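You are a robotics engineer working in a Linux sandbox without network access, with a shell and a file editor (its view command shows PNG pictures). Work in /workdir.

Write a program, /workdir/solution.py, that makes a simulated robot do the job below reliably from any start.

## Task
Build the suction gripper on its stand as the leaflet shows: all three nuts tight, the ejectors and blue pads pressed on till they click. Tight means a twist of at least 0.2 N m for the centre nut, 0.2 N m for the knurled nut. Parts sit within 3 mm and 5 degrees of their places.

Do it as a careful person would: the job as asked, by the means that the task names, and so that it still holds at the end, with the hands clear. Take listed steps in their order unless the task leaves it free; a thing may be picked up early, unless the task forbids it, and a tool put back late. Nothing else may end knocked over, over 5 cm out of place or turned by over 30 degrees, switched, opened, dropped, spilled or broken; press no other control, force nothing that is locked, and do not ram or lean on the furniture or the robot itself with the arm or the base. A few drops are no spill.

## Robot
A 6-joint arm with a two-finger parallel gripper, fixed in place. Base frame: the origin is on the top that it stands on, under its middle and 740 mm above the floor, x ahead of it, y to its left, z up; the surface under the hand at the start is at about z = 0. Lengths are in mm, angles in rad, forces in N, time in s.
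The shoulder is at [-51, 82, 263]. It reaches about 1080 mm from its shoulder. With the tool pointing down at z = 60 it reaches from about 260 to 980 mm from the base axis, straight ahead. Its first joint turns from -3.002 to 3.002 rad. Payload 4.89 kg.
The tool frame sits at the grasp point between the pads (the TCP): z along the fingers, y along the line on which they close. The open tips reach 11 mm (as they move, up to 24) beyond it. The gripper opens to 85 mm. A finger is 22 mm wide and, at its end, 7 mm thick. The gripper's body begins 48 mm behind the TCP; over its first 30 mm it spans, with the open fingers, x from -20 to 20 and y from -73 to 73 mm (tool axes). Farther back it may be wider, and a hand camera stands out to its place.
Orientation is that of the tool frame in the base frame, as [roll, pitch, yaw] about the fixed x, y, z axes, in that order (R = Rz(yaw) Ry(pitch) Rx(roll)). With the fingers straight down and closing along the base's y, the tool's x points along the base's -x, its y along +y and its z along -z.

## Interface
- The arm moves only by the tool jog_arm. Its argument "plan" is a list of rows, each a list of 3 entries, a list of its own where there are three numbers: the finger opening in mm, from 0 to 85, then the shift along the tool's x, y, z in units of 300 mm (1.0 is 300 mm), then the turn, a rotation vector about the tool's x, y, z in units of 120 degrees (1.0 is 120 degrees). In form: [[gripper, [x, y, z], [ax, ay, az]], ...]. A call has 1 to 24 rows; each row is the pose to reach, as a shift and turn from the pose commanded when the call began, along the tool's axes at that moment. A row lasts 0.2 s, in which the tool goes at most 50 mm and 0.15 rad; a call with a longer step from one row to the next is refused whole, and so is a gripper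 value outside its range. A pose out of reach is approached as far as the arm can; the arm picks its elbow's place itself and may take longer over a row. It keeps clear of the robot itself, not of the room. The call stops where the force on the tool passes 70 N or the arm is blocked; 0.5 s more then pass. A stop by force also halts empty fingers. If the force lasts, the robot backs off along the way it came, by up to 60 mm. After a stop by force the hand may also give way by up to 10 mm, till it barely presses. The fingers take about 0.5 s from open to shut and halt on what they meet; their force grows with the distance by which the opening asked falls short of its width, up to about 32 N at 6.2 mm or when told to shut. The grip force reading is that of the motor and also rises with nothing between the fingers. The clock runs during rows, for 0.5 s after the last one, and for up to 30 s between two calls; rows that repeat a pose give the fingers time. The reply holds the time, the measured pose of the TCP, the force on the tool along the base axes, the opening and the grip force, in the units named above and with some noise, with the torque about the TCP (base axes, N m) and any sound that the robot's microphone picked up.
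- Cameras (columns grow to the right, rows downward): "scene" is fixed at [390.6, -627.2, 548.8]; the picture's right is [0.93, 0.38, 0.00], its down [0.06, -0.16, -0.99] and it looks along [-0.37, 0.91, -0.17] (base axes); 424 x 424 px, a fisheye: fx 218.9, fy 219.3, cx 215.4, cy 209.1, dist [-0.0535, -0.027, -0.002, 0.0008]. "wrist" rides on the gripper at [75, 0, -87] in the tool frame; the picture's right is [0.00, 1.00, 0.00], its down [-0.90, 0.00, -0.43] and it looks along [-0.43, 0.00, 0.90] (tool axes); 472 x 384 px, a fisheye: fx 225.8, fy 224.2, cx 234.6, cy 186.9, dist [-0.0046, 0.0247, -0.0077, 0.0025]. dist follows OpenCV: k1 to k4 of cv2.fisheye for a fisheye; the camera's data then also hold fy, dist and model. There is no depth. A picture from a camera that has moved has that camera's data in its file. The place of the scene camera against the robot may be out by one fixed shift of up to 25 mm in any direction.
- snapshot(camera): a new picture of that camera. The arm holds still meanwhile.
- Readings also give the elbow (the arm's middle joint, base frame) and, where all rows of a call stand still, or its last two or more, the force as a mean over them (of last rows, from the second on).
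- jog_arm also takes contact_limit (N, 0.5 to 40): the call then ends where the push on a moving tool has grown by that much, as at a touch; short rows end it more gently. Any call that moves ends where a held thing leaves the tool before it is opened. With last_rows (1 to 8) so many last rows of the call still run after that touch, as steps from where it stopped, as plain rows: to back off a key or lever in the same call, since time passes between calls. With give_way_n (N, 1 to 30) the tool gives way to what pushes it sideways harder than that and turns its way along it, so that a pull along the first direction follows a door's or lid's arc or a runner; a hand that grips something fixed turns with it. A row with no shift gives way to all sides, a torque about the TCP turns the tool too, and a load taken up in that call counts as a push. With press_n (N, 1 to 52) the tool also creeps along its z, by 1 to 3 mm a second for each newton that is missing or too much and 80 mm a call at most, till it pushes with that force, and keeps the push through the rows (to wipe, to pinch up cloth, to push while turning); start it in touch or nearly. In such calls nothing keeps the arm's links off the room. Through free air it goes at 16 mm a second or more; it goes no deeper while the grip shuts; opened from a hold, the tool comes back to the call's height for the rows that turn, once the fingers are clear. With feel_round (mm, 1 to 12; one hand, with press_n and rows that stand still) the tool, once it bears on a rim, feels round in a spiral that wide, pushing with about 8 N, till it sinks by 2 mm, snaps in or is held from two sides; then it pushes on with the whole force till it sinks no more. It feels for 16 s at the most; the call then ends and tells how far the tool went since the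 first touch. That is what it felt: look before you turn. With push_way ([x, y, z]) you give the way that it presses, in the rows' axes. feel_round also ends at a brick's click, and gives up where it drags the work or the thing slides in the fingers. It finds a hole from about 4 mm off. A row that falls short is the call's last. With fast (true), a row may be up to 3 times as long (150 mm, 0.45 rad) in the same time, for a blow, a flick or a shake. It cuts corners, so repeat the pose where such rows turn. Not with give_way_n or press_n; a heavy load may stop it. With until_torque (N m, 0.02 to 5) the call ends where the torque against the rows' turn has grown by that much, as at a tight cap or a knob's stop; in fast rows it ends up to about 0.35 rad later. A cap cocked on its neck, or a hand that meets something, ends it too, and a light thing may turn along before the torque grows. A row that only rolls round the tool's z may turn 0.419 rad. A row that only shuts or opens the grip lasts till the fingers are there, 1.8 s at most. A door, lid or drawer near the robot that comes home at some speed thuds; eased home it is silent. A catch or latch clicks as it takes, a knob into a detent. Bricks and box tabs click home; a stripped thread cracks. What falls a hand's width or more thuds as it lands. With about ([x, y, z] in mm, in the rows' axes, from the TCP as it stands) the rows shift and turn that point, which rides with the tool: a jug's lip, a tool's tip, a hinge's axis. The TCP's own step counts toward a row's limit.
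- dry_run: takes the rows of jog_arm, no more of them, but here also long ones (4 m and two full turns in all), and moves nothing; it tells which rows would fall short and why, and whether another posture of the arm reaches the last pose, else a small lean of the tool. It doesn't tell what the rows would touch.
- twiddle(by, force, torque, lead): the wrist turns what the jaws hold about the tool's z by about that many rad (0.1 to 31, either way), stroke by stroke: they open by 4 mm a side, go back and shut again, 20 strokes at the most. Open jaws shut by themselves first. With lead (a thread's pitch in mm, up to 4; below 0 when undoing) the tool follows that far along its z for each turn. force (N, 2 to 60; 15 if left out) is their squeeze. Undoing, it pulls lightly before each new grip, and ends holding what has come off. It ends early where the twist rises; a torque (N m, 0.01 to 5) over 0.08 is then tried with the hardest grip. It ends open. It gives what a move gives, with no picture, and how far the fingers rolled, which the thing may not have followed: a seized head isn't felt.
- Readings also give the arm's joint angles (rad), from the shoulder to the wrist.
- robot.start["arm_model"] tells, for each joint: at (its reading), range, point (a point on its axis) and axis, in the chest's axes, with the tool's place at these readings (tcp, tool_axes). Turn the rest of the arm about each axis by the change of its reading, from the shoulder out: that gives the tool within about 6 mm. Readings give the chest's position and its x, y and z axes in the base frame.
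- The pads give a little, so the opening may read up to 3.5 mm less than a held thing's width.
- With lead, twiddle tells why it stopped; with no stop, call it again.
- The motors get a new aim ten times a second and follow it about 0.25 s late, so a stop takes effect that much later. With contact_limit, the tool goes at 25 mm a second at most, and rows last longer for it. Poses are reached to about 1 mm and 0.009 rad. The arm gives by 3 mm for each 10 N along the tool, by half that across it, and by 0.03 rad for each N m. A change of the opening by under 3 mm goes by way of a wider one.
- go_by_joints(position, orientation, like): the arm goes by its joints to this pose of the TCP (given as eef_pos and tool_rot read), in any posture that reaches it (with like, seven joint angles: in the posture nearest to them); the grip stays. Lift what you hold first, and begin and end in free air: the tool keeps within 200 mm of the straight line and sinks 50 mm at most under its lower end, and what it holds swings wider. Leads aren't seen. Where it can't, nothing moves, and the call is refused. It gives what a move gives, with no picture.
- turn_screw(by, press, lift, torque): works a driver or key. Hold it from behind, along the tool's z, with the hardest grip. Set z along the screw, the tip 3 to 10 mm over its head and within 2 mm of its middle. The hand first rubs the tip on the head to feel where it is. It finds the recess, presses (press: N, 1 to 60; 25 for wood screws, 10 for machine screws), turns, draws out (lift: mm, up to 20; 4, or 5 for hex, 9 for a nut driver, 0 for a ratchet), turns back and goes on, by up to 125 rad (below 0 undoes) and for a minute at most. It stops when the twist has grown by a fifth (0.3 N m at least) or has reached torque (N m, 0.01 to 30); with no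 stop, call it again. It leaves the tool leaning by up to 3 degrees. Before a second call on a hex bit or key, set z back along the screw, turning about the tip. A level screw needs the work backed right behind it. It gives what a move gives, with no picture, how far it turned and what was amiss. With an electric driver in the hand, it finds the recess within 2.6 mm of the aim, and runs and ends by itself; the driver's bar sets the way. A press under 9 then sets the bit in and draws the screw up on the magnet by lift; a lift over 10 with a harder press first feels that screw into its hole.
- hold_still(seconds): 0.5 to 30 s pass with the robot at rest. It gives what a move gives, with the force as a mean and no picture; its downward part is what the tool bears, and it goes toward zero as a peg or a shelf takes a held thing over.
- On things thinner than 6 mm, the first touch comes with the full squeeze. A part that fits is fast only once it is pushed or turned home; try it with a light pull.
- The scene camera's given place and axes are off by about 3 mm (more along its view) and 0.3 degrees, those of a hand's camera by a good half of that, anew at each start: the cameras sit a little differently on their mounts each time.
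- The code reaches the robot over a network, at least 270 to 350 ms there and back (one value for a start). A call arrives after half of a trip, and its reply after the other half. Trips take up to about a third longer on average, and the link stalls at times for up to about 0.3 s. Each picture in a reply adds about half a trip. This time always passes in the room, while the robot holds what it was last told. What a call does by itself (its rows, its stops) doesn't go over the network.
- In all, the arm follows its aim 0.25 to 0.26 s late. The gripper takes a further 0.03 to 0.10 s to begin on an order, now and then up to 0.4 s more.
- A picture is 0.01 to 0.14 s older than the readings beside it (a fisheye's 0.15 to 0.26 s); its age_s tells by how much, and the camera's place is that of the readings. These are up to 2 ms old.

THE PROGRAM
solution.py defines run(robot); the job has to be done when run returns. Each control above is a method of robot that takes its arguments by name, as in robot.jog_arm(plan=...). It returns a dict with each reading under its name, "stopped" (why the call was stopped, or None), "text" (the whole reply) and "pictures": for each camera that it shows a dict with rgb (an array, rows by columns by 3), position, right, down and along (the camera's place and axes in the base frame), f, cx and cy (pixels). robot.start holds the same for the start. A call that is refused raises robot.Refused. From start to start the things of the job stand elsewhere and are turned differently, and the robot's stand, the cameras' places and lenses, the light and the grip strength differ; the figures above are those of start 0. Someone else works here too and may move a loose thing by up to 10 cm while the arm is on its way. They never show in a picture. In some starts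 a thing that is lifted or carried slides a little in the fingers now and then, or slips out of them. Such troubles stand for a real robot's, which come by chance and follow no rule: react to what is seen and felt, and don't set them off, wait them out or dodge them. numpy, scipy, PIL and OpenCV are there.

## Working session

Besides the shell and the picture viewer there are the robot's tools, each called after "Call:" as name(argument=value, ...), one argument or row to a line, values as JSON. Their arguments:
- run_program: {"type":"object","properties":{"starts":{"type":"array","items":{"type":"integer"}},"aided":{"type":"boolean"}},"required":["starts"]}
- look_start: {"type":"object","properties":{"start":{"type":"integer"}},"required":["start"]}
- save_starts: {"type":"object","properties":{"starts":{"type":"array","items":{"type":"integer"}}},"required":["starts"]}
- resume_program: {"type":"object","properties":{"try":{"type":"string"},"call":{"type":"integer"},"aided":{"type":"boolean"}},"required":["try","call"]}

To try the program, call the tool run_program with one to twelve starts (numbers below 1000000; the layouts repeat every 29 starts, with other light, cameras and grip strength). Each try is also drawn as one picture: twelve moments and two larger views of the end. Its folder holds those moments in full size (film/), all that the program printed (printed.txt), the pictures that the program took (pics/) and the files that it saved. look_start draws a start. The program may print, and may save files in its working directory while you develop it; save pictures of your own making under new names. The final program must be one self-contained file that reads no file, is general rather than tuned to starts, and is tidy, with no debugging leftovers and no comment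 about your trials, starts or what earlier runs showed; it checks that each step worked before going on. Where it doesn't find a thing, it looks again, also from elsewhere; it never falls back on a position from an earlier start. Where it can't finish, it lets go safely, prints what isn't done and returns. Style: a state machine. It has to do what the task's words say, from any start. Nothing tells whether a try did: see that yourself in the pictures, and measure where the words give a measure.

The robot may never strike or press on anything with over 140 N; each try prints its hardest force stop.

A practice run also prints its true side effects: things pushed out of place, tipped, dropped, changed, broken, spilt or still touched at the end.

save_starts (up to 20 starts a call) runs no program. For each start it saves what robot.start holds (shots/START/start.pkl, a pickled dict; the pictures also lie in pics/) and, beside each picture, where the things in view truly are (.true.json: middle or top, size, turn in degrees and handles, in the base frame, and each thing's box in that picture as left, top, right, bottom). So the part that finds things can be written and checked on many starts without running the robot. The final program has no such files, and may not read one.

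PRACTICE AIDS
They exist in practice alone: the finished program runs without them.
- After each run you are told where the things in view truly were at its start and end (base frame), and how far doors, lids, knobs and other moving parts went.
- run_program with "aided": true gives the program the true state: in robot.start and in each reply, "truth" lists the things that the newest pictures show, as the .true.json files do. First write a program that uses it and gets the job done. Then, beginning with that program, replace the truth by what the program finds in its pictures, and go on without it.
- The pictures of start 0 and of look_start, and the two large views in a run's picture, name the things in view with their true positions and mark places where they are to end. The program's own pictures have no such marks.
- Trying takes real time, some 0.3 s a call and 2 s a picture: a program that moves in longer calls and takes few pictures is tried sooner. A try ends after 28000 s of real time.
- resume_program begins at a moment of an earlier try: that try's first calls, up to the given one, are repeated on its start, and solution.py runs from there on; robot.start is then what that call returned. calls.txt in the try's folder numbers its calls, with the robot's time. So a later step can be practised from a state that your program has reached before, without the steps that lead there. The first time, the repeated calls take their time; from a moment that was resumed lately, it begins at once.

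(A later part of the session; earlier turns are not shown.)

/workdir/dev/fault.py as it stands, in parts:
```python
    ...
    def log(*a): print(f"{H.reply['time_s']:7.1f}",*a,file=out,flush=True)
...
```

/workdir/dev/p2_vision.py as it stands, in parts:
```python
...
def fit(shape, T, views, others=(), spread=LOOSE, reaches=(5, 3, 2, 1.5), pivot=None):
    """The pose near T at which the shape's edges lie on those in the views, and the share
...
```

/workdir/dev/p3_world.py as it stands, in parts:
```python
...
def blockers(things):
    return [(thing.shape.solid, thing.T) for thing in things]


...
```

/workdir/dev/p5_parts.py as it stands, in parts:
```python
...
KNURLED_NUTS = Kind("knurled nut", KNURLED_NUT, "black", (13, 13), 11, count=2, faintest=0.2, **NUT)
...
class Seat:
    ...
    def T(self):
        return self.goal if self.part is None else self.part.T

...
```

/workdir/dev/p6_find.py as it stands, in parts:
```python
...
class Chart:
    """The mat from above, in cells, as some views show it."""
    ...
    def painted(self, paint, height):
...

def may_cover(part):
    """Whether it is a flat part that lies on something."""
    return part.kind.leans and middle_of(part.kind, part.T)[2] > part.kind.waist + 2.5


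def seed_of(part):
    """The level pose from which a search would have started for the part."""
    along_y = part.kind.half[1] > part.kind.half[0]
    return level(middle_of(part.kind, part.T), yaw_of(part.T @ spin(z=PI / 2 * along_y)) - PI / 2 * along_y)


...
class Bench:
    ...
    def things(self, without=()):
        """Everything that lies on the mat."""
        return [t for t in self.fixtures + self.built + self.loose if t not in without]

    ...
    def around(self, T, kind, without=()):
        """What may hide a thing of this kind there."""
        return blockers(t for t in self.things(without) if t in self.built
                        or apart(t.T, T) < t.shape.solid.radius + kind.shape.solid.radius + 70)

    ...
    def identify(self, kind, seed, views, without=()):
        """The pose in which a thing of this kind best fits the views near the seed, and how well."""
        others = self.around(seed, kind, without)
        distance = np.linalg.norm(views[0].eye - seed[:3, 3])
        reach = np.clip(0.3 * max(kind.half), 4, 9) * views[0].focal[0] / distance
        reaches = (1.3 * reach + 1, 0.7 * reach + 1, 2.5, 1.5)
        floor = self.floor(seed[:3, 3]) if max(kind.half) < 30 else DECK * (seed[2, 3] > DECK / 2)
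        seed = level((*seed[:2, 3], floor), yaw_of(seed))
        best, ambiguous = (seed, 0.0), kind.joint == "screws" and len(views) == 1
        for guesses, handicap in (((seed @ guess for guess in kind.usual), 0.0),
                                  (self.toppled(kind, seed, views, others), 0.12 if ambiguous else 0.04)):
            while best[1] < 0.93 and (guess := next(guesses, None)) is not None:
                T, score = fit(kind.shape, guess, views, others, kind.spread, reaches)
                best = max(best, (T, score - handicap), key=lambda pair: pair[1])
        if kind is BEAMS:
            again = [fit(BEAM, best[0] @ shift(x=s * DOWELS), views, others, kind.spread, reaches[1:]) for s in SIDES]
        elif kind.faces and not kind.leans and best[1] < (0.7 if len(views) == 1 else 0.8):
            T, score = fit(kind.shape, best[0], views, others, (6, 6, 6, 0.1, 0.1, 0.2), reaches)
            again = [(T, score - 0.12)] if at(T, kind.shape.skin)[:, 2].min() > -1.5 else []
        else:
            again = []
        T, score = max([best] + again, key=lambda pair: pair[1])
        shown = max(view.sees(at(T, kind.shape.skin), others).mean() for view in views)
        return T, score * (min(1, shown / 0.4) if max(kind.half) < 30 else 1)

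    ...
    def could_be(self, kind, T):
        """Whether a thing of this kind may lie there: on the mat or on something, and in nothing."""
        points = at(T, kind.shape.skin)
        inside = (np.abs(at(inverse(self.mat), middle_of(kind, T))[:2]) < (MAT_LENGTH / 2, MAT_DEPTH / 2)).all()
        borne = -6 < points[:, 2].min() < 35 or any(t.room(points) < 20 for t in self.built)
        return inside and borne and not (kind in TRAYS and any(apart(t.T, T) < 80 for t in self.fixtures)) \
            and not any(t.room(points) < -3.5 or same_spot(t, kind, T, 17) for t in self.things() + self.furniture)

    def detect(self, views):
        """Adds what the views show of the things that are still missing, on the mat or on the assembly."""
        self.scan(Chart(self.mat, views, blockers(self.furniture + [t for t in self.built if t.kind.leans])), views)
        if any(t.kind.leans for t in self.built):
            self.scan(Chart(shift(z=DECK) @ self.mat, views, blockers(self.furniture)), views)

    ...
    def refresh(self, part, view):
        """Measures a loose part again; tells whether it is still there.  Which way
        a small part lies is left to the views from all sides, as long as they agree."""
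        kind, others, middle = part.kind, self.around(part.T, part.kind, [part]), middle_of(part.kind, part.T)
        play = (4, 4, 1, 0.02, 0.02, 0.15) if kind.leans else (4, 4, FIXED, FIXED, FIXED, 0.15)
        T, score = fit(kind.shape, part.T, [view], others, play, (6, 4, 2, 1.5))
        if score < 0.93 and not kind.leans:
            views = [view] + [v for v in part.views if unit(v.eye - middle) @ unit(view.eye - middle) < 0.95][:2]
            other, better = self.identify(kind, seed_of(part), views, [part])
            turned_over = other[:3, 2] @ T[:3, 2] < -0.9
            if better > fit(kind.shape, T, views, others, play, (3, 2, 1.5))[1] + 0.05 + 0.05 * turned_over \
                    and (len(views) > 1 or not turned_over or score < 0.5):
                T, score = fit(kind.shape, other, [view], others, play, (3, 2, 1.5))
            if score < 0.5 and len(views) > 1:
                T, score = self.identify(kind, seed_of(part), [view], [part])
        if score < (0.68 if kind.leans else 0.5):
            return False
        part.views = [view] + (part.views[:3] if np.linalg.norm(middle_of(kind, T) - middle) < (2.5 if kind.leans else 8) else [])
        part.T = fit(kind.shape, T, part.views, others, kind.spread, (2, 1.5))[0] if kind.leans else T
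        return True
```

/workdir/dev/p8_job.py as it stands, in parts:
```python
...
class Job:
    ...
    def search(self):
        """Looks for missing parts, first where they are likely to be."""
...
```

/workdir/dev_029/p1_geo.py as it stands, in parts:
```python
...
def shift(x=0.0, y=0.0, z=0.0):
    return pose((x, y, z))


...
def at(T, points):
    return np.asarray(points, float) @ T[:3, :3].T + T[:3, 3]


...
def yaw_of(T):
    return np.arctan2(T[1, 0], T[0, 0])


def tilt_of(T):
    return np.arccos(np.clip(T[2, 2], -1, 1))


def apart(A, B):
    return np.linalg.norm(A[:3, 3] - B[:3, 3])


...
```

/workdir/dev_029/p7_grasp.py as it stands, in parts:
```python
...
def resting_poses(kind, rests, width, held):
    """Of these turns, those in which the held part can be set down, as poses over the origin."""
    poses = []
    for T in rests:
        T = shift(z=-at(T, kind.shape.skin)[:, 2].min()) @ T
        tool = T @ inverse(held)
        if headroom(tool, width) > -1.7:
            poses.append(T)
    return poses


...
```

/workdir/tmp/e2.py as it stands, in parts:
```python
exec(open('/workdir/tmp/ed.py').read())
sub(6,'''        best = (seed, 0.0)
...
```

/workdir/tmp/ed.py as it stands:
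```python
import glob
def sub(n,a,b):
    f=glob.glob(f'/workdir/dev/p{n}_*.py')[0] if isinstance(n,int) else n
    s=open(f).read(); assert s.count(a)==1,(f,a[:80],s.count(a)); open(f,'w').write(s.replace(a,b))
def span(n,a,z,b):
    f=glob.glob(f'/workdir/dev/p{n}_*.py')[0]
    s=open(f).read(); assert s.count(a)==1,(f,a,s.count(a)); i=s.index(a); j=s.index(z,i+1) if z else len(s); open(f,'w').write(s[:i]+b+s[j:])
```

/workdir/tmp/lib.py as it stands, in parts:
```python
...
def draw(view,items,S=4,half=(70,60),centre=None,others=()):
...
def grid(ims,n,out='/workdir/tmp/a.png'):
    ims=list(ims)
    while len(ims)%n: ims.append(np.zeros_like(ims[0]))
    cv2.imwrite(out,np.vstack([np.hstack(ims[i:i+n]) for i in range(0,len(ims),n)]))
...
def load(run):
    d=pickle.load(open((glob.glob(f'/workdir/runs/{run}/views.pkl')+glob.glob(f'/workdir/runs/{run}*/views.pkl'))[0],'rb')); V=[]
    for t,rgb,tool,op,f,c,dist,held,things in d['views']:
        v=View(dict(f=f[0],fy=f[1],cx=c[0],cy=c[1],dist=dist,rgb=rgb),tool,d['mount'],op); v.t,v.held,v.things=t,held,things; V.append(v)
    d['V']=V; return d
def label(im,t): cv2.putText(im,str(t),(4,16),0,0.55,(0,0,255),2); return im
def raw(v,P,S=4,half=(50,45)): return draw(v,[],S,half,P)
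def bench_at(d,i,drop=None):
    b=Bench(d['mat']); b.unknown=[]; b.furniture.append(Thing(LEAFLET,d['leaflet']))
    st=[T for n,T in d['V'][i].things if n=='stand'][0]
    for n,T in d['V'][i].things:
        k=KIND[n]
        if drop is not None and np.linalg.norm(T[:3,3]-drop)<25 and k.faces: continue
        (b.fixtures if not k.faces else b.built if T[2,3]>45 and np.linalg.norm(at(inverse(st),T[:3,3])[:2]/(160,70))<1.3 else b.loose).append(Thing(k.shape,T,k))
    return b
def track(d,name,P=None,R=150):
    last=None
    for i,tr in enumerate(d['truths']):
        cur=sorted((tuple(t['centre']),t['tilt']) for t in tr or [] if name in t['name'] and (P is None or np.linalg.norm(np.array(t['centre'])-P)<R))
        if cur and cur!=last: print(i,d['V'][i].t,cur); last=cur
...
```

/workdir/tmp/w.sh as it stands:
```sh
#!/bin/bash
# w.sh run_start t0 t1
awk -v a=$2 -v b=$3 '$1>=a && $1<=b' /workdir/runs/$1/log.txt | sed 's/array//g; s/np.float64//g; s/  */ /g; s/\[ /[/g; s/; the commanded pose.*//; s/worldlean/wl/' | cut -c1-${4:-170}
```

```bash
cd /workdir && export OMP_NUM_THREADS=1 && cat > tmp/s16.py <<'E'
exec(open('/workdir/tmp/lib.py').read())
d=load('030_start16'); V=d['V']
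import re
last=None
for l in open('/workdir/runs/030_start16/log.txt'):
    m=re.search(r' look (\d+)',l)
    if m: last=int(m.group(1))
    if 'found' in l: break
print(last)
n=last-3; b=bench_at(d,last+1); print([(t.kind.name,np.round(t.T[:3,3])) for t in b.things() if t.kind.leans or not t.kind.faces]); b.loose=[]; b.fixtures=b.fixtures[:1]
views=V[last+1-n:last+1]
for i in range(4,last+1):
    for t in d['truths'][i] or []:
        if 'plate' in t['name']: print(i,t['name'],t['centre'],t.get('tilt'),t.get('turn'))
f=b.identify
def ident(kind,seed,views,without=()):
    r=f(kind,seed,views,without)
    if kind.leans: print(kind.name,np.round(seed[:3,3]),round(np.degrees(yaw_of(seed))),'->',np.round(r[0][:3,3]),round(np.degrees(tilt_of(r[0]))),round(r[1],2),b.could_be(kind,r[0]))
    return r
b.identify=ident
b.detect(views)
print(len(b.loose))
ch=Chart(b.mat,views,blockers(b.furniture))
cv2.imwrite('/workdir/tmp/a.png',cv2.resize((ch.painted('white',14)*255).astype(np.uint8)[::-1],None,fx=2,fy=2))
E
python tmp/s16.py 2>&1 | head -70 | cut -c1-220
```

```text
18
[('stand', array([477., 230.,   0.])), ('pad tray', array([690., 463.,  -0.])), ('beam rest', array([597., 110.,  -0.])), ('cross beam', array([621., 148.,  15.])), ('pad plate', array([ 324., -161.,   -1.])), ('pad plat
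4 pad plate [325.0, -161.0, 21.0] 0 None
4 pad plate [361.0, 114.0, 21.0] 0 None
5 pad plate [325.0, -161.0, 21.0] 0 None
5 pad plate [361.0, 114.0, 21.0] 0 None
6 pad plate [325.0, -161.0, 21.0] 0 None
6 pad plate [361.0, 114.0, 21.0] 0 None
7 pad plate [325.0, -161.0, 21.0] 0 None
7 pad plate [361.0, 114.0, 21.0] 0 None
8 pad plate [325.0, -161.0, 21.0] 0 None
8 pad plate [361.0, 114.0, 21.0] 0 None
9 pad plate [325.0, -161.0, 21.0] 0 None
9 pad plate [361.0, 114.0, 21.0] 0 None
10 pad plate [325.0, -161.0, 21.0] 0 None
10 pad plate [361.0, 114.0, 21.0] 0 None
11 pad plate [325.0, -161.0, 21.0] 0 None
11 pad plate [361.0, 114.0, 21.0] 0 None
12 pad plate [325.0, -161.0, 21.0] 0 None
12 pad plate [361.0, 114.0, 21.0] 0 None
13 pad plate [325.0, -161.0, 21.0] 0 None
13 pad plate [361.0, 114.0, 21.0] 0 None
14 pad plate [325.0, -161.0, 21.0] 0 None
14 pad plate [361.0, 114.0, 21.0] 0 None
15 pad plate [325.0, -161.0, 21.0] 0 None
15 pad plate [361.0, 114.0, 21.0] 0 None
16 pad plate [325.0, -161.0, 21.0] 0 None
16 pad plate [361.0, 114.0, 21.0] 0 None
17 pad plate [325.0, -161.0, 21.0] 0 None
17 pad plate [361.0, 114.0, 21.0] 0 None
18 pad plate [325.0, -161.0, 21.0] 0 None
18 pad plate [361.0, 114.0, 21.0] 0 None
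cross beam [621. 145.   0.] -156 -> [621. 148.  15.] 5 0.88 True
pad plate [ 322. -158.    0.] 74 -> [ 324. -161.   -1.] 1 0.91 True
pad plate [363. 114.   0.] 74 -> [361. 114.   9.] 180 0.9 False
pad plate [545. 108.   0.] 119 -> [556. 119.   7.] 117 0.25 False
pad plate [704. 174.   0.] 111 -> [702. 181.  18.] 82 0.37 False
pad plate [576. 122.   0.] 119 -> [585. 130.   2.] 113 0.67 False
pad plate [638. 148.   0.] 119 -> [694. 177.   9.] 104 0.76 False
pad plate [670. 162.   0.] 119 -> [660. 169.  39.] 102 0.32 False
pad plate [607. 138.   0.] 111 -> [616. 138.   3.] 21 0.35 False
pad plate [394. 107.   0.] 74 -> [364. 113.  10.] 172 0.62 False
pad plate [331. 125.   0.] 74 -> [337. 119.  12.] 161 0.42 False
pad plate [736. 185.   0.] 104 -> [731. 192.  24.] 72 0.25 False
pad plate [516.  90.   0.] 119 -> [525.  98.  32.] 148 0.26 False
pad plate [515. 494.   0.] 133 -> [498. 512.  37.] 177 0.23 False
pad plate [481. 464.   0.] 133 -> [474. 473.  11.] 6 0.27 False
pad plate [469. 451.   0.] 133 -> [461. 473.  41.] 174 0.27 False
pad plate [502. 481.   0.] 133 -> [492. 494.  -0.] 14 0.21 False
pad plate [456. 439.   0.] 133 -> [439. 457.  38.] 174 0.32 False
pad plate [527. 506.   0.] 133 -> [494. 514.  25.] 123 0.36 False
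pad plate [444. 427.   0.] 133 -> [438. 454.  38.] 178 0.32 False
pad plate [408. 392.   0.] 133 -> [406. 384.  14.] 138 0.38 False
pad plate [734. 841.   0.] 45 -> [743. 848.  33.] 55 0.54 True
pad plate [462. -97.   0.] 133 -> [ 472. -112.   22.] 57 0.52 False
pad plate [746. 828.   0.] 45 -> [746. 851.  27.] 55 0.63 True
pad plate [947. 387.   0.] 133 -> [946. 385.  47.] 56 0.62 False
pad plate [ 320. -241.    0.] 133 -> [ 343. -253.    9.] 57 0.51 False
pad plate [759. 816.   0.] 45 -> [750. 857.  17.] 55 0.57 False
16
```

```bash
cd /workdir && tmp/w.sh 030_start13 940 1040 200 | head -70; cat tmp/mc.py
```

```text
 941.3 grip 16.6 25.5 [0.12 -0.16 0.13]
 941.3 look 83
 941.3 hold q 0.66 change [0.33 0.21 0. -0. -0. -0.13] mid [-0.51 -0.22 23.77] w 25.5
 943.6 feel [0.06 0.22 -0. ]
 949.1 look 84
 949.1 hold q 1.00 change [0. 0.04 0.52 -0. 0. -0.11] mid [-0.51 -0.25 23.24] w 25.5
 954.2 feel touched [3.61 -0.3 -3.99]
 957.0 look 85
 957.0 refresh True [-0.46 0.67 0. 0. -0. 0.02]
 957.0 SAY put the knurled nut aside
 957.0 plan knurled nut [346.92 186.74 0.03] tilt 0 aside False ('cost 0.0 sq 1 flip 0 open 40 back 48 wl 0', 'tip', ([0. , -0. , 3.1])) cpu 0.6
 963.6 look 86
 963.6 refresh True [-5.58 -2.17 5.05 26.89 40.23 106.89]
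 963.6 plan knurled nut [351.19 182.55 5.08] tilt 41 aside False ('cost 3.6 sq 0 flip 0 open 40 back 48 wl 9', 'tip', ([-0. , -3.4 , 4.06])) cpu 1.3
 969.4 look 87
 969.4 refresh True [-0.09 -0.23 0.21 -0. -0.35 -0.4 ]
 973.6 settle [0.22 0.26 -0.65 0. -0.17 0.15] 4.2 s
 977.6 feel [-0.15 0.8 -0.1 ]
 979.0 grip 16.6 25.6 [0.13 -0.04 -0.11]
 979.0 look 88
 979.0 hold q 0.53 change [-3.71 0.13 0. 0. 0. 0.04] mid [3.87 -0.14 17.32] w 25.6
 981.3 feel [0.03 0.24 0.07]
 982.4 look 89
 982.4 hold q 0.96 change [11.22 0.08 5.69 -0.01 -48.24 -0.02] mid [3.78 -0.23 13.23] w 25.6
 982.4 SAY put_aside: the knurled nut has turned in the fingers
 982.4 look 90
 982.4 hold q 0.93 change [-0. 0.02 -0.01 -0. -0. 0.01] mid [3.78 -0.25 13.24] w 25.6
 986.3 reply ['the wrist leant on something, up to 4 N']
 986.3 SAY put_aside: leant on something
 987.8 reply ['the wrist leant on something, up to 9 N']
 987.8 look 91
 987.8 hold q 0.89 change [0. 0.02 -0.03 0. -0. -0.1 ] mid [3.78 -0.26 13.27] w 25.6
 989.4 look 92
 989.4 hold q 0.89 change [0. 0.01 -0. 0. -0. -0.08] mid [3.78 -0.26 13.27] w 25.6
 992.5 reply ['the wrist leant on something, up to 80 N', 'stopped in row 9: the arm was blocked (hand on something outside)
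 992.5 feel touched [-23.32 3.46 -16.21]
 993.9 reply ['the wrist leant on something, up to 20 N']
 995.0 reply ['the wrist leant on something, up to 67 N', 'stopped in row 2: the arm was blocked (hand on something outside)
 995.0 look 93
 995.0 refresh False [0. 0. 0. 0. 0. 0.]
 995.0 SAY put the knurled nut aside
 999.2 reply ['the wrist leant on something, up to 6 N']
 999.2 SAY search: leant on something
 1000.7 look 94
 1007.3 look 95
 1014.6 look 96
 1014.6 height None checking
 1021.2 look 97
 1023.7 look 98
 1036.0 look 99
 1038.5 look 100
exec(open('/workdir/tmp/gp.py').read().split("if __name__")[0])
def trial(seed):
    rnd=np.random.default_rng(seed); r=RUNS[rnd.integers(len(RUNS))]; J=make(W[r]); b=J.bench; H=J.hand
    n=int(rnd.choice([0,1,2,3,4,5,6,7,8,9,11,13,15,16])); kind=J.seats[n].kind
    if len(sys.argv)>3 and sys.argv[3]!='-':
        n=int(rnd.choice([i for i,s in enumerate(J.seats) if s.kind.name.startswith(sys.argv[3]) and (sys.argv[3]!='pad' or s.kind is PADS)])); kind=J.seats[n].kind
    for s in J.seats[:n]:
        s.done=True; s.part=Thing(s.kind.shape,s.T,s.kind); b.built.append(s.part)
        p=[t for t in b.loose if t.kind is s.kind]
        if p: b.loose.remove(p[0])
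    st=b.fixtures[0].T
    b.loose=[t for t in b.loose if t.kind is not kind and (np.abs(at(inverse(st),t.T[:3,3])[:2])>(200,110)).any()]
    for _ in range(500):
        xy=at(st,(*rnd.uniform(-1,1,2)*(190,110),0)) if rnd.random()<0.75 else at(W[r]['L'],(rnd.uniform(-200,200),rnd.uniform(-40,-8),0))
        o=np.eye(4) if not kind.odd or rnd.random()<0.25 else kind.odd[0] if rnd.random()<0.3 else kind.odd[rnd.integers(len(kind.odd))]
        if len(sys.argv)>4: xy=at(b.mat,(rnd.uniform(-300,300),-170,0))
        deck=rnd.random()<0.3 and not kind.leans
        z=b.floor(np.r_[xy[:2],100 if deck else 5])
        T=level((*xy[:2],z),rnd.uniform(0,7))@o; pts=at(T,kind.shape.skin)
        if all(t.room(pts)>(-0.6 if len(sys.argv)<5 or t is b.table else 35) for t in b.obstacles()): break
    part=Thing(kind.shape,T,kind); b.loose.append(part); out=[]; t0=time.process_time()
    tag=f"{seed} {r[9:]} seat{n} {kind.name} at {np.round(at(inverse(st),middle_of(kind,T)))} tilt {np.degrees(tilt_of(T)):.0f}"
    ok=False
    for k in range(6):
        try: s=J.choose()
        except Setback as e: out.append('FAIL '+str(e)); break
        g,p=J.grasp,J.part; T=p.T@g.tool; H.opening=H.width=g.opening
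        if g.flipped!=J.arm.flipped:
            H.follow=lambda way:setattr(H,'aim',way[-1]); H.swing=lambda T,j:(setattr(H,'aim',T),H.reply.update({'joint angles':[0,0,0,0,0,-1 if g.flipped else 1,0]}))
            J.take_posture(g.flipped)
        if J.way_to(T@shift(z=-g.back)) is None: out.append('NOWAY')
        b.loose.remove(p); J.held=inverse(g.tool); H.aim=T@g.way_out[-1]
        out.append(f"{p.kind.name[:5]}{g.cost:.1f}")
        if g.square: ok=True; break
        spot=J.free_spot(p,g,J.held); p.T=p.kind.settled(spot); b.loose.append(p); H.aim=spot@g.tool@shift(z=-55); J.held=None; out.append('%d>%d'%(180-np.degrees(tilt_of(T)),180-np.degrees(tilt_of(spot@g.tool))))
    print('ok  ' if ok and 'NOWAY' not in out else 'BAD ',tag,out,'cpu %.0f'%(time.process_time()-t0),flush=True)
if __name__=='__main__':
    import multiprocessing as mp
    with mp.Pool(2) as p: p.map(trial,range(int(sys.argv[1]),int(sys.argv[2])),1)
```

```bash
cd /workdir && cat dev/p2_vision.py | sed -n 1,301p
```

```text
# -------------------------------------------------------------------- vision

ANY = (0, 0, 0)
LIGHT, PALE, DARK = (0.5, 0.3, 0.2), (0.7, -0.2, 0.4), (-0.25, -0.5, -0.25)
RED, GREEN, BLUE, GOLD = (0.5, -0.7, -0.1), (-1.0, 1.0, 0.0), (-0.3, -0.5, 0.8), (0.4, 0.3, -0.8)
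HOLE = (-0.8, -0.1, -0.1)
GRAZING = 0.2


def circle(z, radius, x=0.0, y=0.0):
    """Points, tangents and outward directions."""
    count = int(np.clip(4 * radius, 14, 80))
    out = np.array([heading(2 * PI * i / count) for i in range(count)])
    return (x, y, z) + radius * out, np.cross(UP, out), out


def segment(begin, end):
    """Points and tangents."""
    begin, end = np.array(begin, float), np.array(end, float)
    length, along = np.linalg.norm(end - begin), unit(end - begin)
    steps = np.linspace(2, length - 2, int(np.clip(length / 2, 8, 60)))
    return begin + steps[:, None] * along, np.tile(along, (len(steps), 1))


class Shape:
    """A solid and the edges that it shows.  A cue is the mix of red, green and
    blue in which the inner side of an edge is the brighter one."""

    def __init__(self, boxes=(), rods=()):
        self.solid = Solid(boxes, rods)
        self.tops, self.corners, self.flanks = np.zeros((0, 14)), np.zeros((0, 11)), np.zeros((0, 7))

    def skin(self):
        return self.solid.skin(7)

    @staticmethod
    def _rows(table, *columns):
        count = len(columns[0])
        return np.vstack([table, np.hstack([np.broadcast_to(c, (count, np.shape(c)[-1])) for c in columns])])

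    def ring(self, z, radius, cue, x=0.0, y=0.0, wall=0.0, face=1):
        """A circle on a top face (or, at -1, a bottom face), with a wall of that height behind it."""
        self.tops = self._rows(self.tops, *circle(z, radius, x, y), cue, [wall, face])
        return self

    def line(self, begin, end, out, cue, wall=0.0):
        self.tops = self._rows(self.tops, *segment(begin, end), out, cue, [wall, 1])
        return self

    def rim(self, z, half_x, half_y, cue, wall=0.0):
        """A rectangle round a top face, with a wall of that height under it."""
        for s in (-1, 1):
            self.line((s * half_x, -half_y, z), (s * half_x, half_y, z), (s, 0, 0), cue, wall)
            self.line((-half_x, s * half_y, z), (half_x, s * half_y, z), (0, s, 0), cue, wall)
        return self

    def flank(self, z0, z1, radius, cue, x=0.0, y=0.0):
        """The two sides of an upright rod."""
        heights = np.linspace(z0, z1, max(3, int((z1 - z0) / 1.5)))
        self.flanks = self._rows(self.flanks, np.outer(heights, UP) + (x, y, 0), [radius], cue)
        return self

    def silhouette(self, cue, pieces, rises=(-1.0, 1.0)):
        """The outline of these pieces of the solid, for the lines of sight that rise within that range."""
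        for i in pieces:
            (x, y, z), half = self.solid.middle[i], self.solid.half[i]
            if i >= self.solid.rods:
                corners = [circle(z + s * half[2], half[0], x, y)[:2] for s in (-1, 1)]
                if half[2] > 3:
                    self.flank(z - half[2] + 1, z + half[2] - 1, half[0], cue, x, y)
            else:
                ends = [np.array(signs) for signs in itertools.product((-1, 1), repeat=3)]
                corners = [segment(a * half + (x, y, z), b * half + (x, y, z))
                           for a, b in itertools.combinations(ends, 2) if a @ b == 1]
            for points, along in corners:
                self.corners = self._rows(self.corners, points, along, cue, rises)
        return self

    def _top_edges(self, eye, pixel):
        """A wall that faces the eye has a foot, and a crease that may not show;
        the two are left out where they blur into one."""
        rows = self.tops[unit(eye - self.tops[:, :3])[:, 2] * self.tops[:, 13] > GRAZING]
        (wall, face), sight = rows[:, 12:].T, eye - rows[:, :3]
        rows = np.c_[rows[:, :12], np.ones(len(rows))]
        facing = (sight * rows[:, 6:9]).sum(1)
        width = wall * facing / np.hypot(facing, sight[:, 2]) / np.linalg.norm(sight, axis=1) / pixel
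        feet, creases = rows[width > 2.8], rows[width > 2.8]
        feet[:, 2] -= (wall * face)[width > 2.8]
        creases[:, 9:] = 0
        return [rows[width < 0.5], feet, creases]

    def _flank_edges(self, eye):
        toward = (eye - self.flanks[:, :3]) * (1, 1, 0)
        ratio = self.flanks[:, 3:4] / np.maximum(np.linalg.norm(toward, axis=1, keepdims=True), 1e-6)
        seen = ratio[:, 0] < 0.4
        flanks, toward, ratio = self.flanks[seen], unit(toward[seen]), ratio[seen]
        for side in (-1, 1):
            out = ratio * toward + side * np.sqrt(1 - ratio ** 2) * np.cross(UP, toward)
            yield np.column_stack([flanks[:, :3] + flanks[:, 3:4] * out, 0 * out + UP,
                                   out, flanks[:, 4:], np.ones(len(out))])

    def _silhouette_edges(self, eye):
        rises = unit(eye - self.corners[:, :3])[:, 2]
        corners = self.corners[(self.corners[:, 9] <= rises) & (rises <= self.corners[:, 10])]
        points = corners[:, :3]
        out = unit(np.cross(corners[:, 3:6], eye - points))
        left, right = (self.solid.covers(points + s * out, eye) for s in (-0.1, 0.1))
        out[right] *= -1
        return np.column_stack([corners[:, :6], out, corners[:, 6:9], np.ones(len(out))])[left != right]

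    def edges(self, eye, pixel):
        """Rows of point, tangent, outward direction, cue and whether the edge has to show."""
        return np.vstack([*self._top_edges(eye, pixel), *self._flank_edges(eye), self._silhouette_edges(eye)])


def given_pose(picture):
    axes = np.column_stack([picture[k] for k in ("right", "down", "along")])
    return pose(picture["position"], Rotation.from_matrix(axes).as_matrix())


class View:
    """One fisheye picture, taken at this tool pose.  mount is the camera's pose on the tool."""

    def __init__(self, picture, tool, mount, opening):
        self.focal = np.array([picture["f"], picture["fy"]])
        self.centre = np.array([picture["cx"], picture["cy"]])
        self.dist = np.array(picture["dist"])
        self.rgb = np.asarray(picture["rgb"], np.uint8)
        self.tool, self.opening, self.gain = tool, opening, 1.0
        self.remount(mount)
        self._slopes = None

    def remount(self, mount):
        self.pose = self.tool @ mount
        self.eye = self.pose[:3, 3]
        self.clear = np.zeros(self.rgb.shape[:2], np.uint8)
        cv2.circle(self.clear, tuple(int(c) for c in self.centre), self.rgb.shape[1] // 2 - 2, 1, -1)
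        for skin in gripper_solid(self.opening).skins(20):
            cv2.fillConvexPoly(self.clear, cv2.convexHull(np.int32(self.project(at(self.tool, skin)) + 0.5)), 0)
        self.clear = cv2.erode(self.clear, np.ones((7, 7)), borderValue=0).astype(bool)

    def _stretch(self, angle):
        square, k = angle * angle, self.dist
        return 1 + square * (k[0] + square * (k[1] + square * (k[2] + square * k[3])))

    def project(self, points, camera=None):
        camera = self.pose if camera is None else camera
        q = (points - camera[:3, 3]) @ camera[:3, :3]
        radius = np.maximum(np.hypot(q[..., 0], q[..., 1]), 1e-9)
        angle = np.minimum(np.arctan2(radius, q[..., 2]), 1.45)
        scale = angle * self._stretch(angle) / radius
        return self.centre + self.focal * q[..., :2] * scale[..., None]

    def rays(self, pixels):
        xy = (np.asarray(pixels, float) - self.centre) / self.focal
        radius = angle = np.maximum(np.linalg.norm(xy, axis=-1, keepdims=True), 1e-9)
        for _ in range(8):
            angle = radius / self._stretch(angle)
        return np.concatenate([xy * np.sin(angle) / radius, np.cos(angle)], -1) @ self.pose[:3, :3].T

    def on_plane(self, pixels, height):
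        rays = self.rays(pixels)
        return self.eye + rays * (height - self.eye[2]) / np.minimum(rays[..., 2:], -1e-3)

    def sees(self, points, others=()):
        """Which points are in the picture and behind neither the gripper nor others."""
        pixels = np.clip(np.int32(self.project(points) + 0.5), 0, np.array(self.clear.shape[::-1]) - 1)
        seen = self.clear[pixels[..., 1], pixels[..., 0]]
        for solid, T in others:
            back = inverse(T)
            local, eye = at(back, points[seen]), at(back, self.eye)
            near = np.linalg.norm(np.cross(unit(local - eye), eye), axis=1) < solid.radius + 2
            if near.any():
                near[near] = solid.hides(local[near], eye)
                seen[seen] = ~near
        return seen

    def colours(self, points):
        return self.sample(self.rgb, self.project(points)).astype(float)

    @staticmethod
    def sample(image, pixels):
        count = pixels.size // 2
        grid = np.resize(pixels.astype(np.float32), (count // 256 + 1, 256, 2))
        values = cv2.remap(image, grid, None, cv2.INTER_CUBIC, borderMode=cv2.BORDER_REPLICATE)
        return values.reshape(-1, 3)[:count].reshape(*pixels.shape[:-1], 3)

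    def contrast(self, pixels, normals, cues):
        """Edge strength at pixels (n, m, 2) across normals (n, 2), in grey levels a pixel."""
        if self._slopes is None:
            smooth = cv2.GaussianBlur(self.rgb.astype(np.float32), (0, 0), 0.5)
            self._slopes = [cv2.Scharr(smooth, -1, *d, scale=1 / 32) for d in ((1, 0), (0, 1))]
        slope = self.gain * sum(self.sample(s, pixels) * normals[:, None, i, None] for i, s in enumerate(self._slopes))
        return np.where(cues.any(1)[:, None], -np.einsum("nmc,nc->nm", slope, cues),
                        np.sqrt((slope ** 2).mean(2)))


class Outline:
    """The edges of a shape that one view should show, and where it shows them."""

    def __init__(self, shape, T, view, others=()):
        rows = shape.edges(at(inverse(T), view.eye), 1 / view.focal[0])
        rows = rows[view.sees(at(T, rows[:, :3]), [(shape.solid, T), *others])]
        self.view, self.points, self.cues, self.due = view, rows[:, :3], rows[:, 9:12], rows[:, 12] > 0
        self.pixels = view.project(at(T, self.points))
        along = unit(view.project(at(T, self.points + 0.2 * rows[:, 3:6])) - self.pixels)
        out = view.project(at(T, self.points + 0.2 * rows[:, 6:9])) - self.pixels
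        normals = along[:, ::-1] * (1, -1)
        self.normals = normals * np.where((normals * out).sum(1) < 0, -1, 1)[:, None]
        self.found, self.weights = self.pixels, np.zeros(len(rows))

    def search(self, reach):
        """Looks that many pixels to each side of every point for its edge."""
        if not len(self.points):
            return self
        pitch = 0.25 if reach < 2.5 else 0.5
        steps = np.arange(-reach - 0.5, reach + 0.51, pitch)
        strength = self.view.contrast(self.pixels[:, None] + steps[:, None] * self.normals[:, None],
                                      self.normals, self.cues)
        before, here, after = strength[:, :-2], strength[:, 1:-1], strength[:, 2:]
        peaks = np.where((here >= before) & (here > after), np.maximum(here, 0), 0)
        best = (peaks * np.exp(-0.7 * (steps[1:-1] / reach) ** 2)).argmax(1)
        rows = np.arange(len(best))
        before, here, after = before[rows, best], here[rows, best], after[rows, best]
        fine = np.clip(0.5 * (after - before) / np.maximum(2 * here - before - after, 1e-6), -1, 1)
        self.found = self.pixels + (steps[1:-1][best] + pitch * fine)[:, None] * self.normals
        self.weights = np.clip((peaks[rows, best] - 2.5) / 8, 0, 1)
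        return self

    def best_shift(self, reach):
        """The share of the outline that meets edges at the best shift within reach, and that shift in pixels."""
        steps = np.arange(-reach, reach + 1, 1.5)
        shifts, due = np.stack(np.meshgrid(steps, steps), -1).reshape(-1, 2), np.flatnonzero(self.due)[::2]
        if len(due) < 6:
            return 0.0, shifts[0]
        strength = self.view.contrast(self.pixels[due, None] + shifts, self.normals[due], self.cues[due])
        shares = np.clip(strength / 10, -0.3, 1).sum(0) / max(len(due), 12)
        return shares.max(), shifts[shares.argmax()]

    def misses(self, T, camera=None):
        return ((self.view.project(at(T, self.points), camera) - self.found) * self.normals).sum(-1)

    def slopes(self, T, pivot):
        """How the misses change with each of the six steps of a pivot that carries T."""
        moved = np.array([at(pivot @ step @ inverse(pivot) @ T, self.points) for step in SMALL_STEPS])
        return ((self.view.project(moved) - self.pixels) * self.normals).sum(-1).T / SMALL


SMALL = FIXED = 1e-5
SMALL_STEPS = [nudged(np.eye(4), step) for step in SMALL * np.eye(6)]
LOOSE = np.array([20, 20, 20, 0.3, 0.3, 0.3])


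def solve(misses, slopes, weights, scale, off, spread):
    """The step that best cancels the misses (pixels), discounting those beyond scale,
    for unknowns that stand at off and are expected within spread of zero."""
    stiffness = (0.5 / np.asarray(spread, float)) ** 2
    step = np.zeros(len(off))
    for _ in range(5):
        trust = weights / (1 + ((misses + slopes @ step) / scale) ** 2) ** 2
        step = -np.linalg.solve(slopes.T @ (trust[:, None] * slopes) + np.diag(stiffness),
                                slopes.T @ (trust * misses) + stiffness * off)
    return step


def fit(shape, T, views, others=(), spread=LOOSE, reaches=(5, 3, 2, 1.5), pivot=None):
    """The pose near T at which the shape's edges lie on those in the views, and the share
    of its edges found there.  spread is the play in the axes of the pivot, level if not given."""
    pivot = anchor = level(T[:3, 3], yaw_of(T)) if pivot is None else pivot
    carried = inverse(pivot) @ T
    for reach in reaches:
        outlines = [Outline(shape, T, view, others).search(reach) for view in views]
        weights = np.concatenate([o.weights for o in outlines])
        if weights.sum() < 6:
            return T, 0.0
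        misses = np.concatenate([o.misses(T) for o in outlines])
        slopes = np.vstack([o.slopes(T, pivot) for o in outlines])
        pivot = nudged(pivot, solve(misses, slopes, weights, 0.55 * reach, gap(anchor, pivot), spread))
        T = pivot @ carried
    hits = np.concatenate([(np.minimum(2 * o.weights, 1) * (np.abs(o.misses(T)) < 0.8))[o.due] for o in outlines])
    return T, hits.sum() / max(len(hits), 25)


def calibrate(shape, T, views, mount):
    """The camera's pose on the tool and the pose of a level shape, from views of it."""
    first_mount, first_T = mount, T
    spread = np.array([5, 5, 6, 0.006, 0.006, 0.006, 20, 20, FIXED, FIXED, FIXED, 0.2])
    for reach in (8, 6, 4, 3, 2, 1.5, 1.5):
        outlines = [Outline(shape, T, view).search(reach) for view in views]
        misses = np.concatenate([o.misses(T) for o in outlines])
        by_mount = [np.concatenate([o.misses(T, o.view.pose @ step) for o in outlines]) for step in SMALL_STEPS]
        slopes = np.hstack([(np.array(by_mount) - misses).T / SMALL, np.vstack([o.slopes(T, T) for o in outlines])])
        weights = np.concatenate([o.weights for o in outlines])
        step = solve(misses, slopes, weights, 0.55 * reach, np.r_[gap(first_mount, mount), gap(first_T, T)], spread)
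        mount, T = nudged(mount, step[:6]), nudged(T, step[6:])
        for view in views:
            view.remount(mount)
    return mount, T, np.average(np.abs(misses) < 0.8, weights=weights)
```

```bash
cd /workdir && export OMP_NUM_THREADS=1 && cat > tmp/s13.py <<'E'
exec(open('/workdir/tmp/lib.py').read())
d=load('030_start13'); V=d['V']
track(d,'knurled',np.array([347,187,7]),40)
b=bench_at(d,86); part=min((t for t in b.loose if t.kind is KNURLED_NUTS),key=lambda t:apart(t.T,shift(347,187,0)))
T0=part.T; play=(4,4,FIXED,FIXED,FIXED,0.15); others=b.around(T0,part.kind,[part])
print(T0[:3,3])
for vs in ([86],[85],[86,85]):
    views=[V[i] for i in vs]
    T,s=fit(part.shape,T0,views,others,play,(6,4,2,1.5)); o,s2=b.identify(part.kind,seed_of(part),views,[part])
    print(vs,T[:3,3],round(s,2),o[:3,3],round(np.degrees(tilt_of(o))),round(s2,2))
T1=[T for n,T in V[87].things if n=='knurled nut' and apart(T,T0)<20][0]
grid([label(x,t) for i in (85,86,87) for x,t in ((raw(V[i],T0[:3,3],5,(36,30)),i),(draw(V[i],[(part.shape,T0)],5,(36,30),T0[:3,3]),'up'),(draw(V[i],[(part.shape,T1)],5,(36,30),T0[:3,3]),'lean'))],3)
E
python tmp/s13.py 2>&1 | tail -20 | cut -c1-220
```

```text
85 957.0 [((347.0, 187.0, 7.0), 0)]
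88 979.0 [((347.0, 187.0, 7.0), 1)]
[346.92 186.74   0.03]
[86] [347.97 186.84   0.03] 0.88 [347.98 186.85   0.  ] 0 0.88
[85] [346.92 186.74   0.03] 0.92 [346.92 186.73   0.  ] 0 0.92
[86, 85] [347.59 186.76   0.03] 0.75 [351.29 182.75   5.08] 41 0.86
```

View /workdir/tmp/a.png

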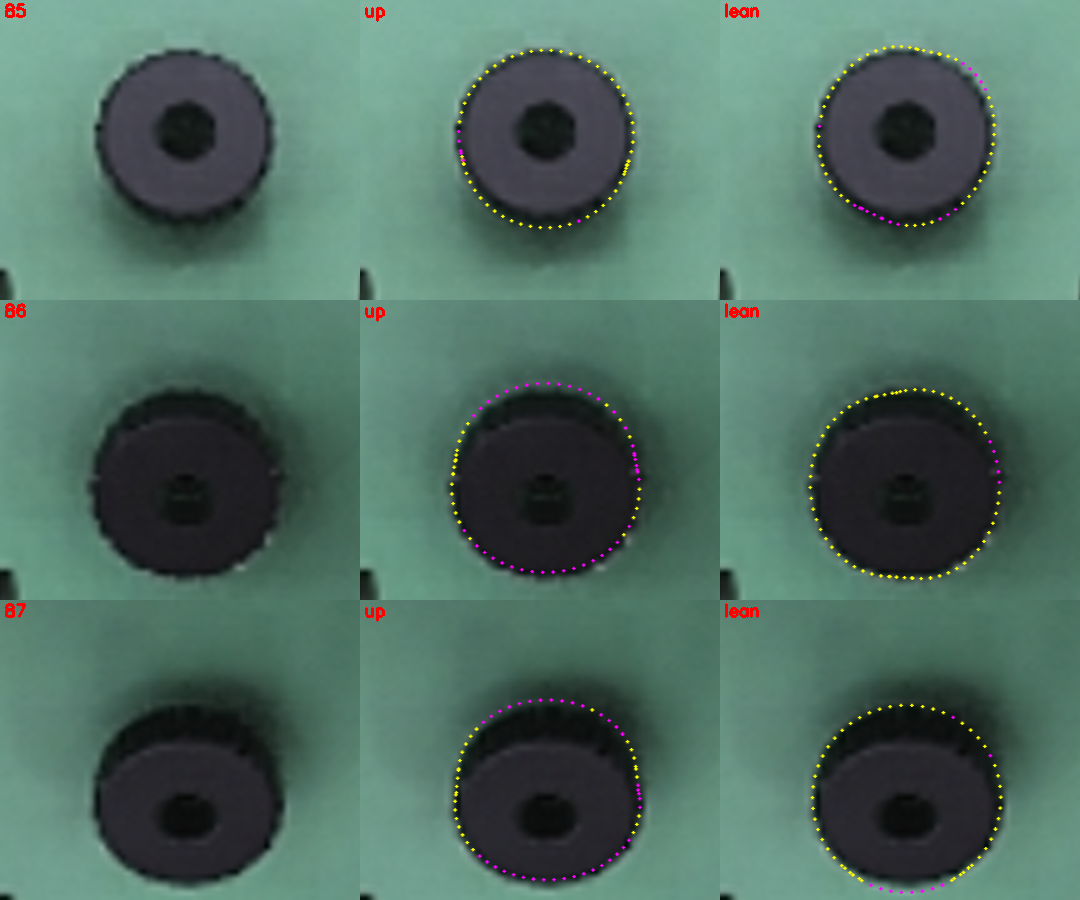

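```bash
cd /workdir && cp -r dev dev_030 && cat tmp/rf.py && ls runs | grep -E '^0(2[6-9]|30)' | tr '\n' ' '
```

```text
# replay of refresh() calls against the truth:  rf.py DIR RUN...
import sys,re
src=open('/workdir/tmp/lib.py').read().replace("/workdir/dev/","/workdir/%s/"%sys.argv[1]); exec(src)
MID={'pad':10.35,'knurled nut':7,'centre nut':7,'ejector':18,'flange adapter':10}
out=[]
for run in sys.argv[2:]:
    d=load(run); V=d['V']; L=open(glob.glob(f'/workdir/runs/{run}/log.txt')[0]).read().splitlines()
    cur=None; last=None
    for k,l in enumerate(L):
        m=re.search(r' look (\d+)',l)
        if m: last=int(m.group(1))
        if ' refresh ' not in l: continue
        v=V[last]; aside='SAY put the' in L[k+1]
        cands=[(np.linalg.norm(at(inverse(v.tool),middle_of(KIND[n],T))-(0,0,70)),n,T) for n,T in v.things if KIND[n].faces]
        _,n,T=min(cands,key=lambda c:c[0]); kind=KIND[n]
        if kind.leans: continue
        def truth(i,P):
            c=[(np.linalg.norm(np.array(t['centre'])-P),tuple(t['centre']),t['tilt']) for t in d['truths'][i] or [] if n.split()[-1] in t['name'] and 'plate' not in t['name'] and 'tray' not in t['name']]
            return min(c) if c else None
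        tr=truth(last,at(T,MID[n]*UP))
        if tr is None or tr[0]>25: continue
        b=bench_at(d,last); part=[t for t in b.things() if t.kind is kind and apart(t.T,T)<0.01][0]
        if part in b.built: b.built.remove(part); b.loose.append(part)
        if cur is not None and not aside and cur[0]==tr[1:] and last-cur[2]<=2: part.T,part.views=cur[1].T,cur[1].views
        elif not aside:
            same=[]
            for i in range(last-1,-1,-1):
                t2=truth(i,np.array(tr[1]))
                if t2 and t2[0]<1.5 and V[i].held is None: same.append(V[i])
                elif t2 and t2[0]<40 or V[i].held is not None and np.linalg.norm(V[i].tool[:2,3]-tr[1][:2])<15: break
            part.views=best_views(np.array(tr[1]),same,3)
        t0=time.process_time(); ok=b.refresh(part,v); cur=(tr[1:],part,last)
        e=np.linalg.norm(at(part.T,MID[n]*UP)-tr[1]); a=abs(np.degrees(tilt_of(part.T))-tr[2]); out.append((ok,e,a,time.process_time()-t0))
        if not ok or e>2.6 or a>12: print(run,last,n,'aside'*aside,ok,'err %.1f tilt %d true %d'%(e,np.degrees(tilt_of(part.T)),tr[2]),len(part.views),flush=True)
o=np.array(out); print(len(o),'fail',(o[:,0]==0).sum(),'bad',((o[:,1]>2.6)|(o[:,2]>12)).sum(),'median',np.median(o[:,1]),'cpu',o[:,3].mean())
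026_start15 026_start16 026_start18 026_start19 026_start20 026_start21 026_start22 026_start24 026_start25 026_start26 026_start28 026_start32 027_start11 027_start19 027_start20 027_start21 027_start22 027_start25 028_start19 029_start0 029_start11 029_start12 029_start17 029_start20 029_start21 029_start22 029_start25 029_start27 029_start6 029_start7 029_start9 030_start1 030_start10 030_start13 030_start14 030_start15 030_start16 030_start18 030_start2 030_start23 030_start4 030_start5 030_start8 
```

```bash
cd /workdir && export OMP_NUM_THREADS=1 && cat > tmp/e1.py <<'E'
exec(open('/workdir/tmp/ed.py').read())
sub(6,'''                best = max(best, (T, score - handicap), key=lambda pair: pair[1])
''','''                if score - handicap > best[1] and lowest(kind, T) > -6:
                    best = (T, score - handicap)
''')
sub(6,'''again = [(T, score - 0.12)] if at(T, kind.shape.skin)[:, 2].min() > -1.5 else []''','''again = [(T, score - 0.12)] if lowest(kind, T) > -1.5 else []''')
sub(6,'''        borne = -6 < points[:, 2].min() < 35 or''','''        borne = -6 < lowest(kind, T) < 35 or''')
sub(6,'''def may_cover(part):''','''def lowest(kind, T):
    return at(T, kind.shape.skin)[:, 2].min()


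def may_cover(part):''')
sub(7,'''shift(z=-at(T, kind.shape.skin)[:, 2].min()) @ T''','''shift(z=-lowest(kind, T)) @ T''')
sub(6,'''            other, better = self.identify(kind, seed_of(part), views, [part])
            turned_over = other[:3, 2] @ T[:3, 2] < -0.9
            if better > fit(kind.shape, T, views, others, play, (3, 2, 1.5))[1] + 0.05 + 0.05 * turned_over \\
                    and (len(views) > 1 or not turned_over or score < 0.5):
''','''            other, better = self.identify(kind, seed_of(part), views, [part])
            turned_over = other[:3, 2] @ T[:3, 2] < -0.9
            agreed = fit(kind.shape, T, views, others, play, (3, 2, 1.5))[0]
            so_far = np.mean([fit(kind.shape, agreed, [v], others, (0.1, 0.1, *[FIXED] * 4), (1.5,))[1] for v in views])
            if better > so_far + 0.05 + 0.05 * turned_over and (len(views) > 1 or not turned_over or score < 0.5):
''')
E
python tmp/e1.py; R=$(ls runs | grep -E '^0(29|30)' | grep -v 'start8$'); (python tmp/rf.py dev_030 $R > tmp/rf_old.txt 2>&1 &) ; python tmp/rf.py dev $R > tmp/rf_new.txt 2>&1; sleep 5; echo OLD; cut -c1-120 tmp/rf_old.txt | head -50; echo NEW; cut -c1-120 tmp/rf_new.txt | head -50
```

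```text
OLD
029_start27 132 knurled nut  False err 0.8 tilt 90 true 90 3
029_start27 137 knurled nut  True err 7.4 tilt 10 true 90 4
029_start27 142 knurled nut  False err 0.9 tilt 90 true 90 3
029_start27 147 knurled nut  False err 0.8 tilt 90 true 90 3
029_start27 152 knurled nut  False err 0.8 tilt 90 true 90 3
029_start27 157 knurled nut  False err 0.9 tilt 90 true 90 3
029_start27 162 knurled nut  False err 0.8 tilt 90 true 90 3
029_start27 167 knurled nut  False err 0.9 tilt 89 true 90 3
029_start27 172 knurled nut  False err 0.9 tilt 90 true 90 3
029_start27 174 knurled nut  False err 0.9 tilt 89 true 90 4
029_start27 179 knurled nut  False err 1.0 tilt 90 true 90 3
029_start27 184 knurled nut  False err 0.8 tilt 90 true 90 3
029_start27 231 pad  False err 22.4 tilt 0 true 74 0
029_start27 249 pad aside True err 0.7 tilt 90 true 73 1
029_start7 72 flange adapter  True err 0.7 tilt 0 true 180 4
029_start7 204 pad  False err 10.4 tilt 0 true 34 3
030_start13 86 knurled nut  True err 3.7 tilt 41 true 0 2
030_start13 87 knurled nut  True err 3.6 tilt 41 true 0 3
030_start15 94 centre nut  True err 2.7 tilt 41 true 90 3
030_start15 96 centre nut  True err 2.9 tilt 90 true 90 4
030_start5 146 pad  True err 3.5 tilt 0 true 0 1
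030_start5 150 pad aside True err 2.6 tilt 0 true 0 1
620 fail 13 bad 11 median 0.7097056092765464 cpu 0.3424079623467742
NEW
029_start27 132 knurled nut  False err 0.8 tilt 90 true 90 3
029_start27 137 knurled nut  True err 7.4 tilt 10 true 90 4
029_start27 142 knurled nut  False err 0.9 tilt 90 true 90 3
029_start27 147 knurled nut  False err 0.8 tilt 90 true 90 3
029_start27 152 knurled nut  False err 0.8 tilt 90 true 90 3
029_start27 157 knurled nut  False err 0.9 tilt 90 true 90 3
029_start27 162 knurled nut  False err 0.8 tilt 90 true 90 3
029_start27 167 knurled nut  False err 0.9 tilt 89 true 90 3
029_start27 172 knurled nut  False err 0.9 tilt 90 true 90 3
029_start27 174 knurled nut  False err 0.9 tilt 89 true 90 4
029_start27 179 knurled nut  False err 1.0 tilt 90 true 90 3
029_start27 184 knurled nut  False err 0.8 tilt 90 true 90 3
029_start27 231 pad  False err 22.4 tilt 0 true 74 0
029_start27 249 pad aside True err 0.7 tilt 90 true 73 1
029_start7 72 flange adapter  True err 0.7 tilt 0 true 180 4
029_start7 204 pad  False err 10.4 tilt 0 true 34 3
030_start15 94 centre nut  True err 2.7 tilt 41 true 90 3
030_start15 96 centre nut  True err 2.9 tilt 90 true 90 4
030_start18 33 pad  True err 4.9 tilt 87 true 110 2
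030_start4 57 knurled nut  True err 3.7 tilt 41 true 0 2
030_start5 146 pad  True err 3.5 tilt 0 true 0 1
030_start5 150 pad aside True err 2.6 tilt 0 true 0 1
620 fail 13 bad 11 median 0.7097056092765464 cpu 0.34283986920483855
```

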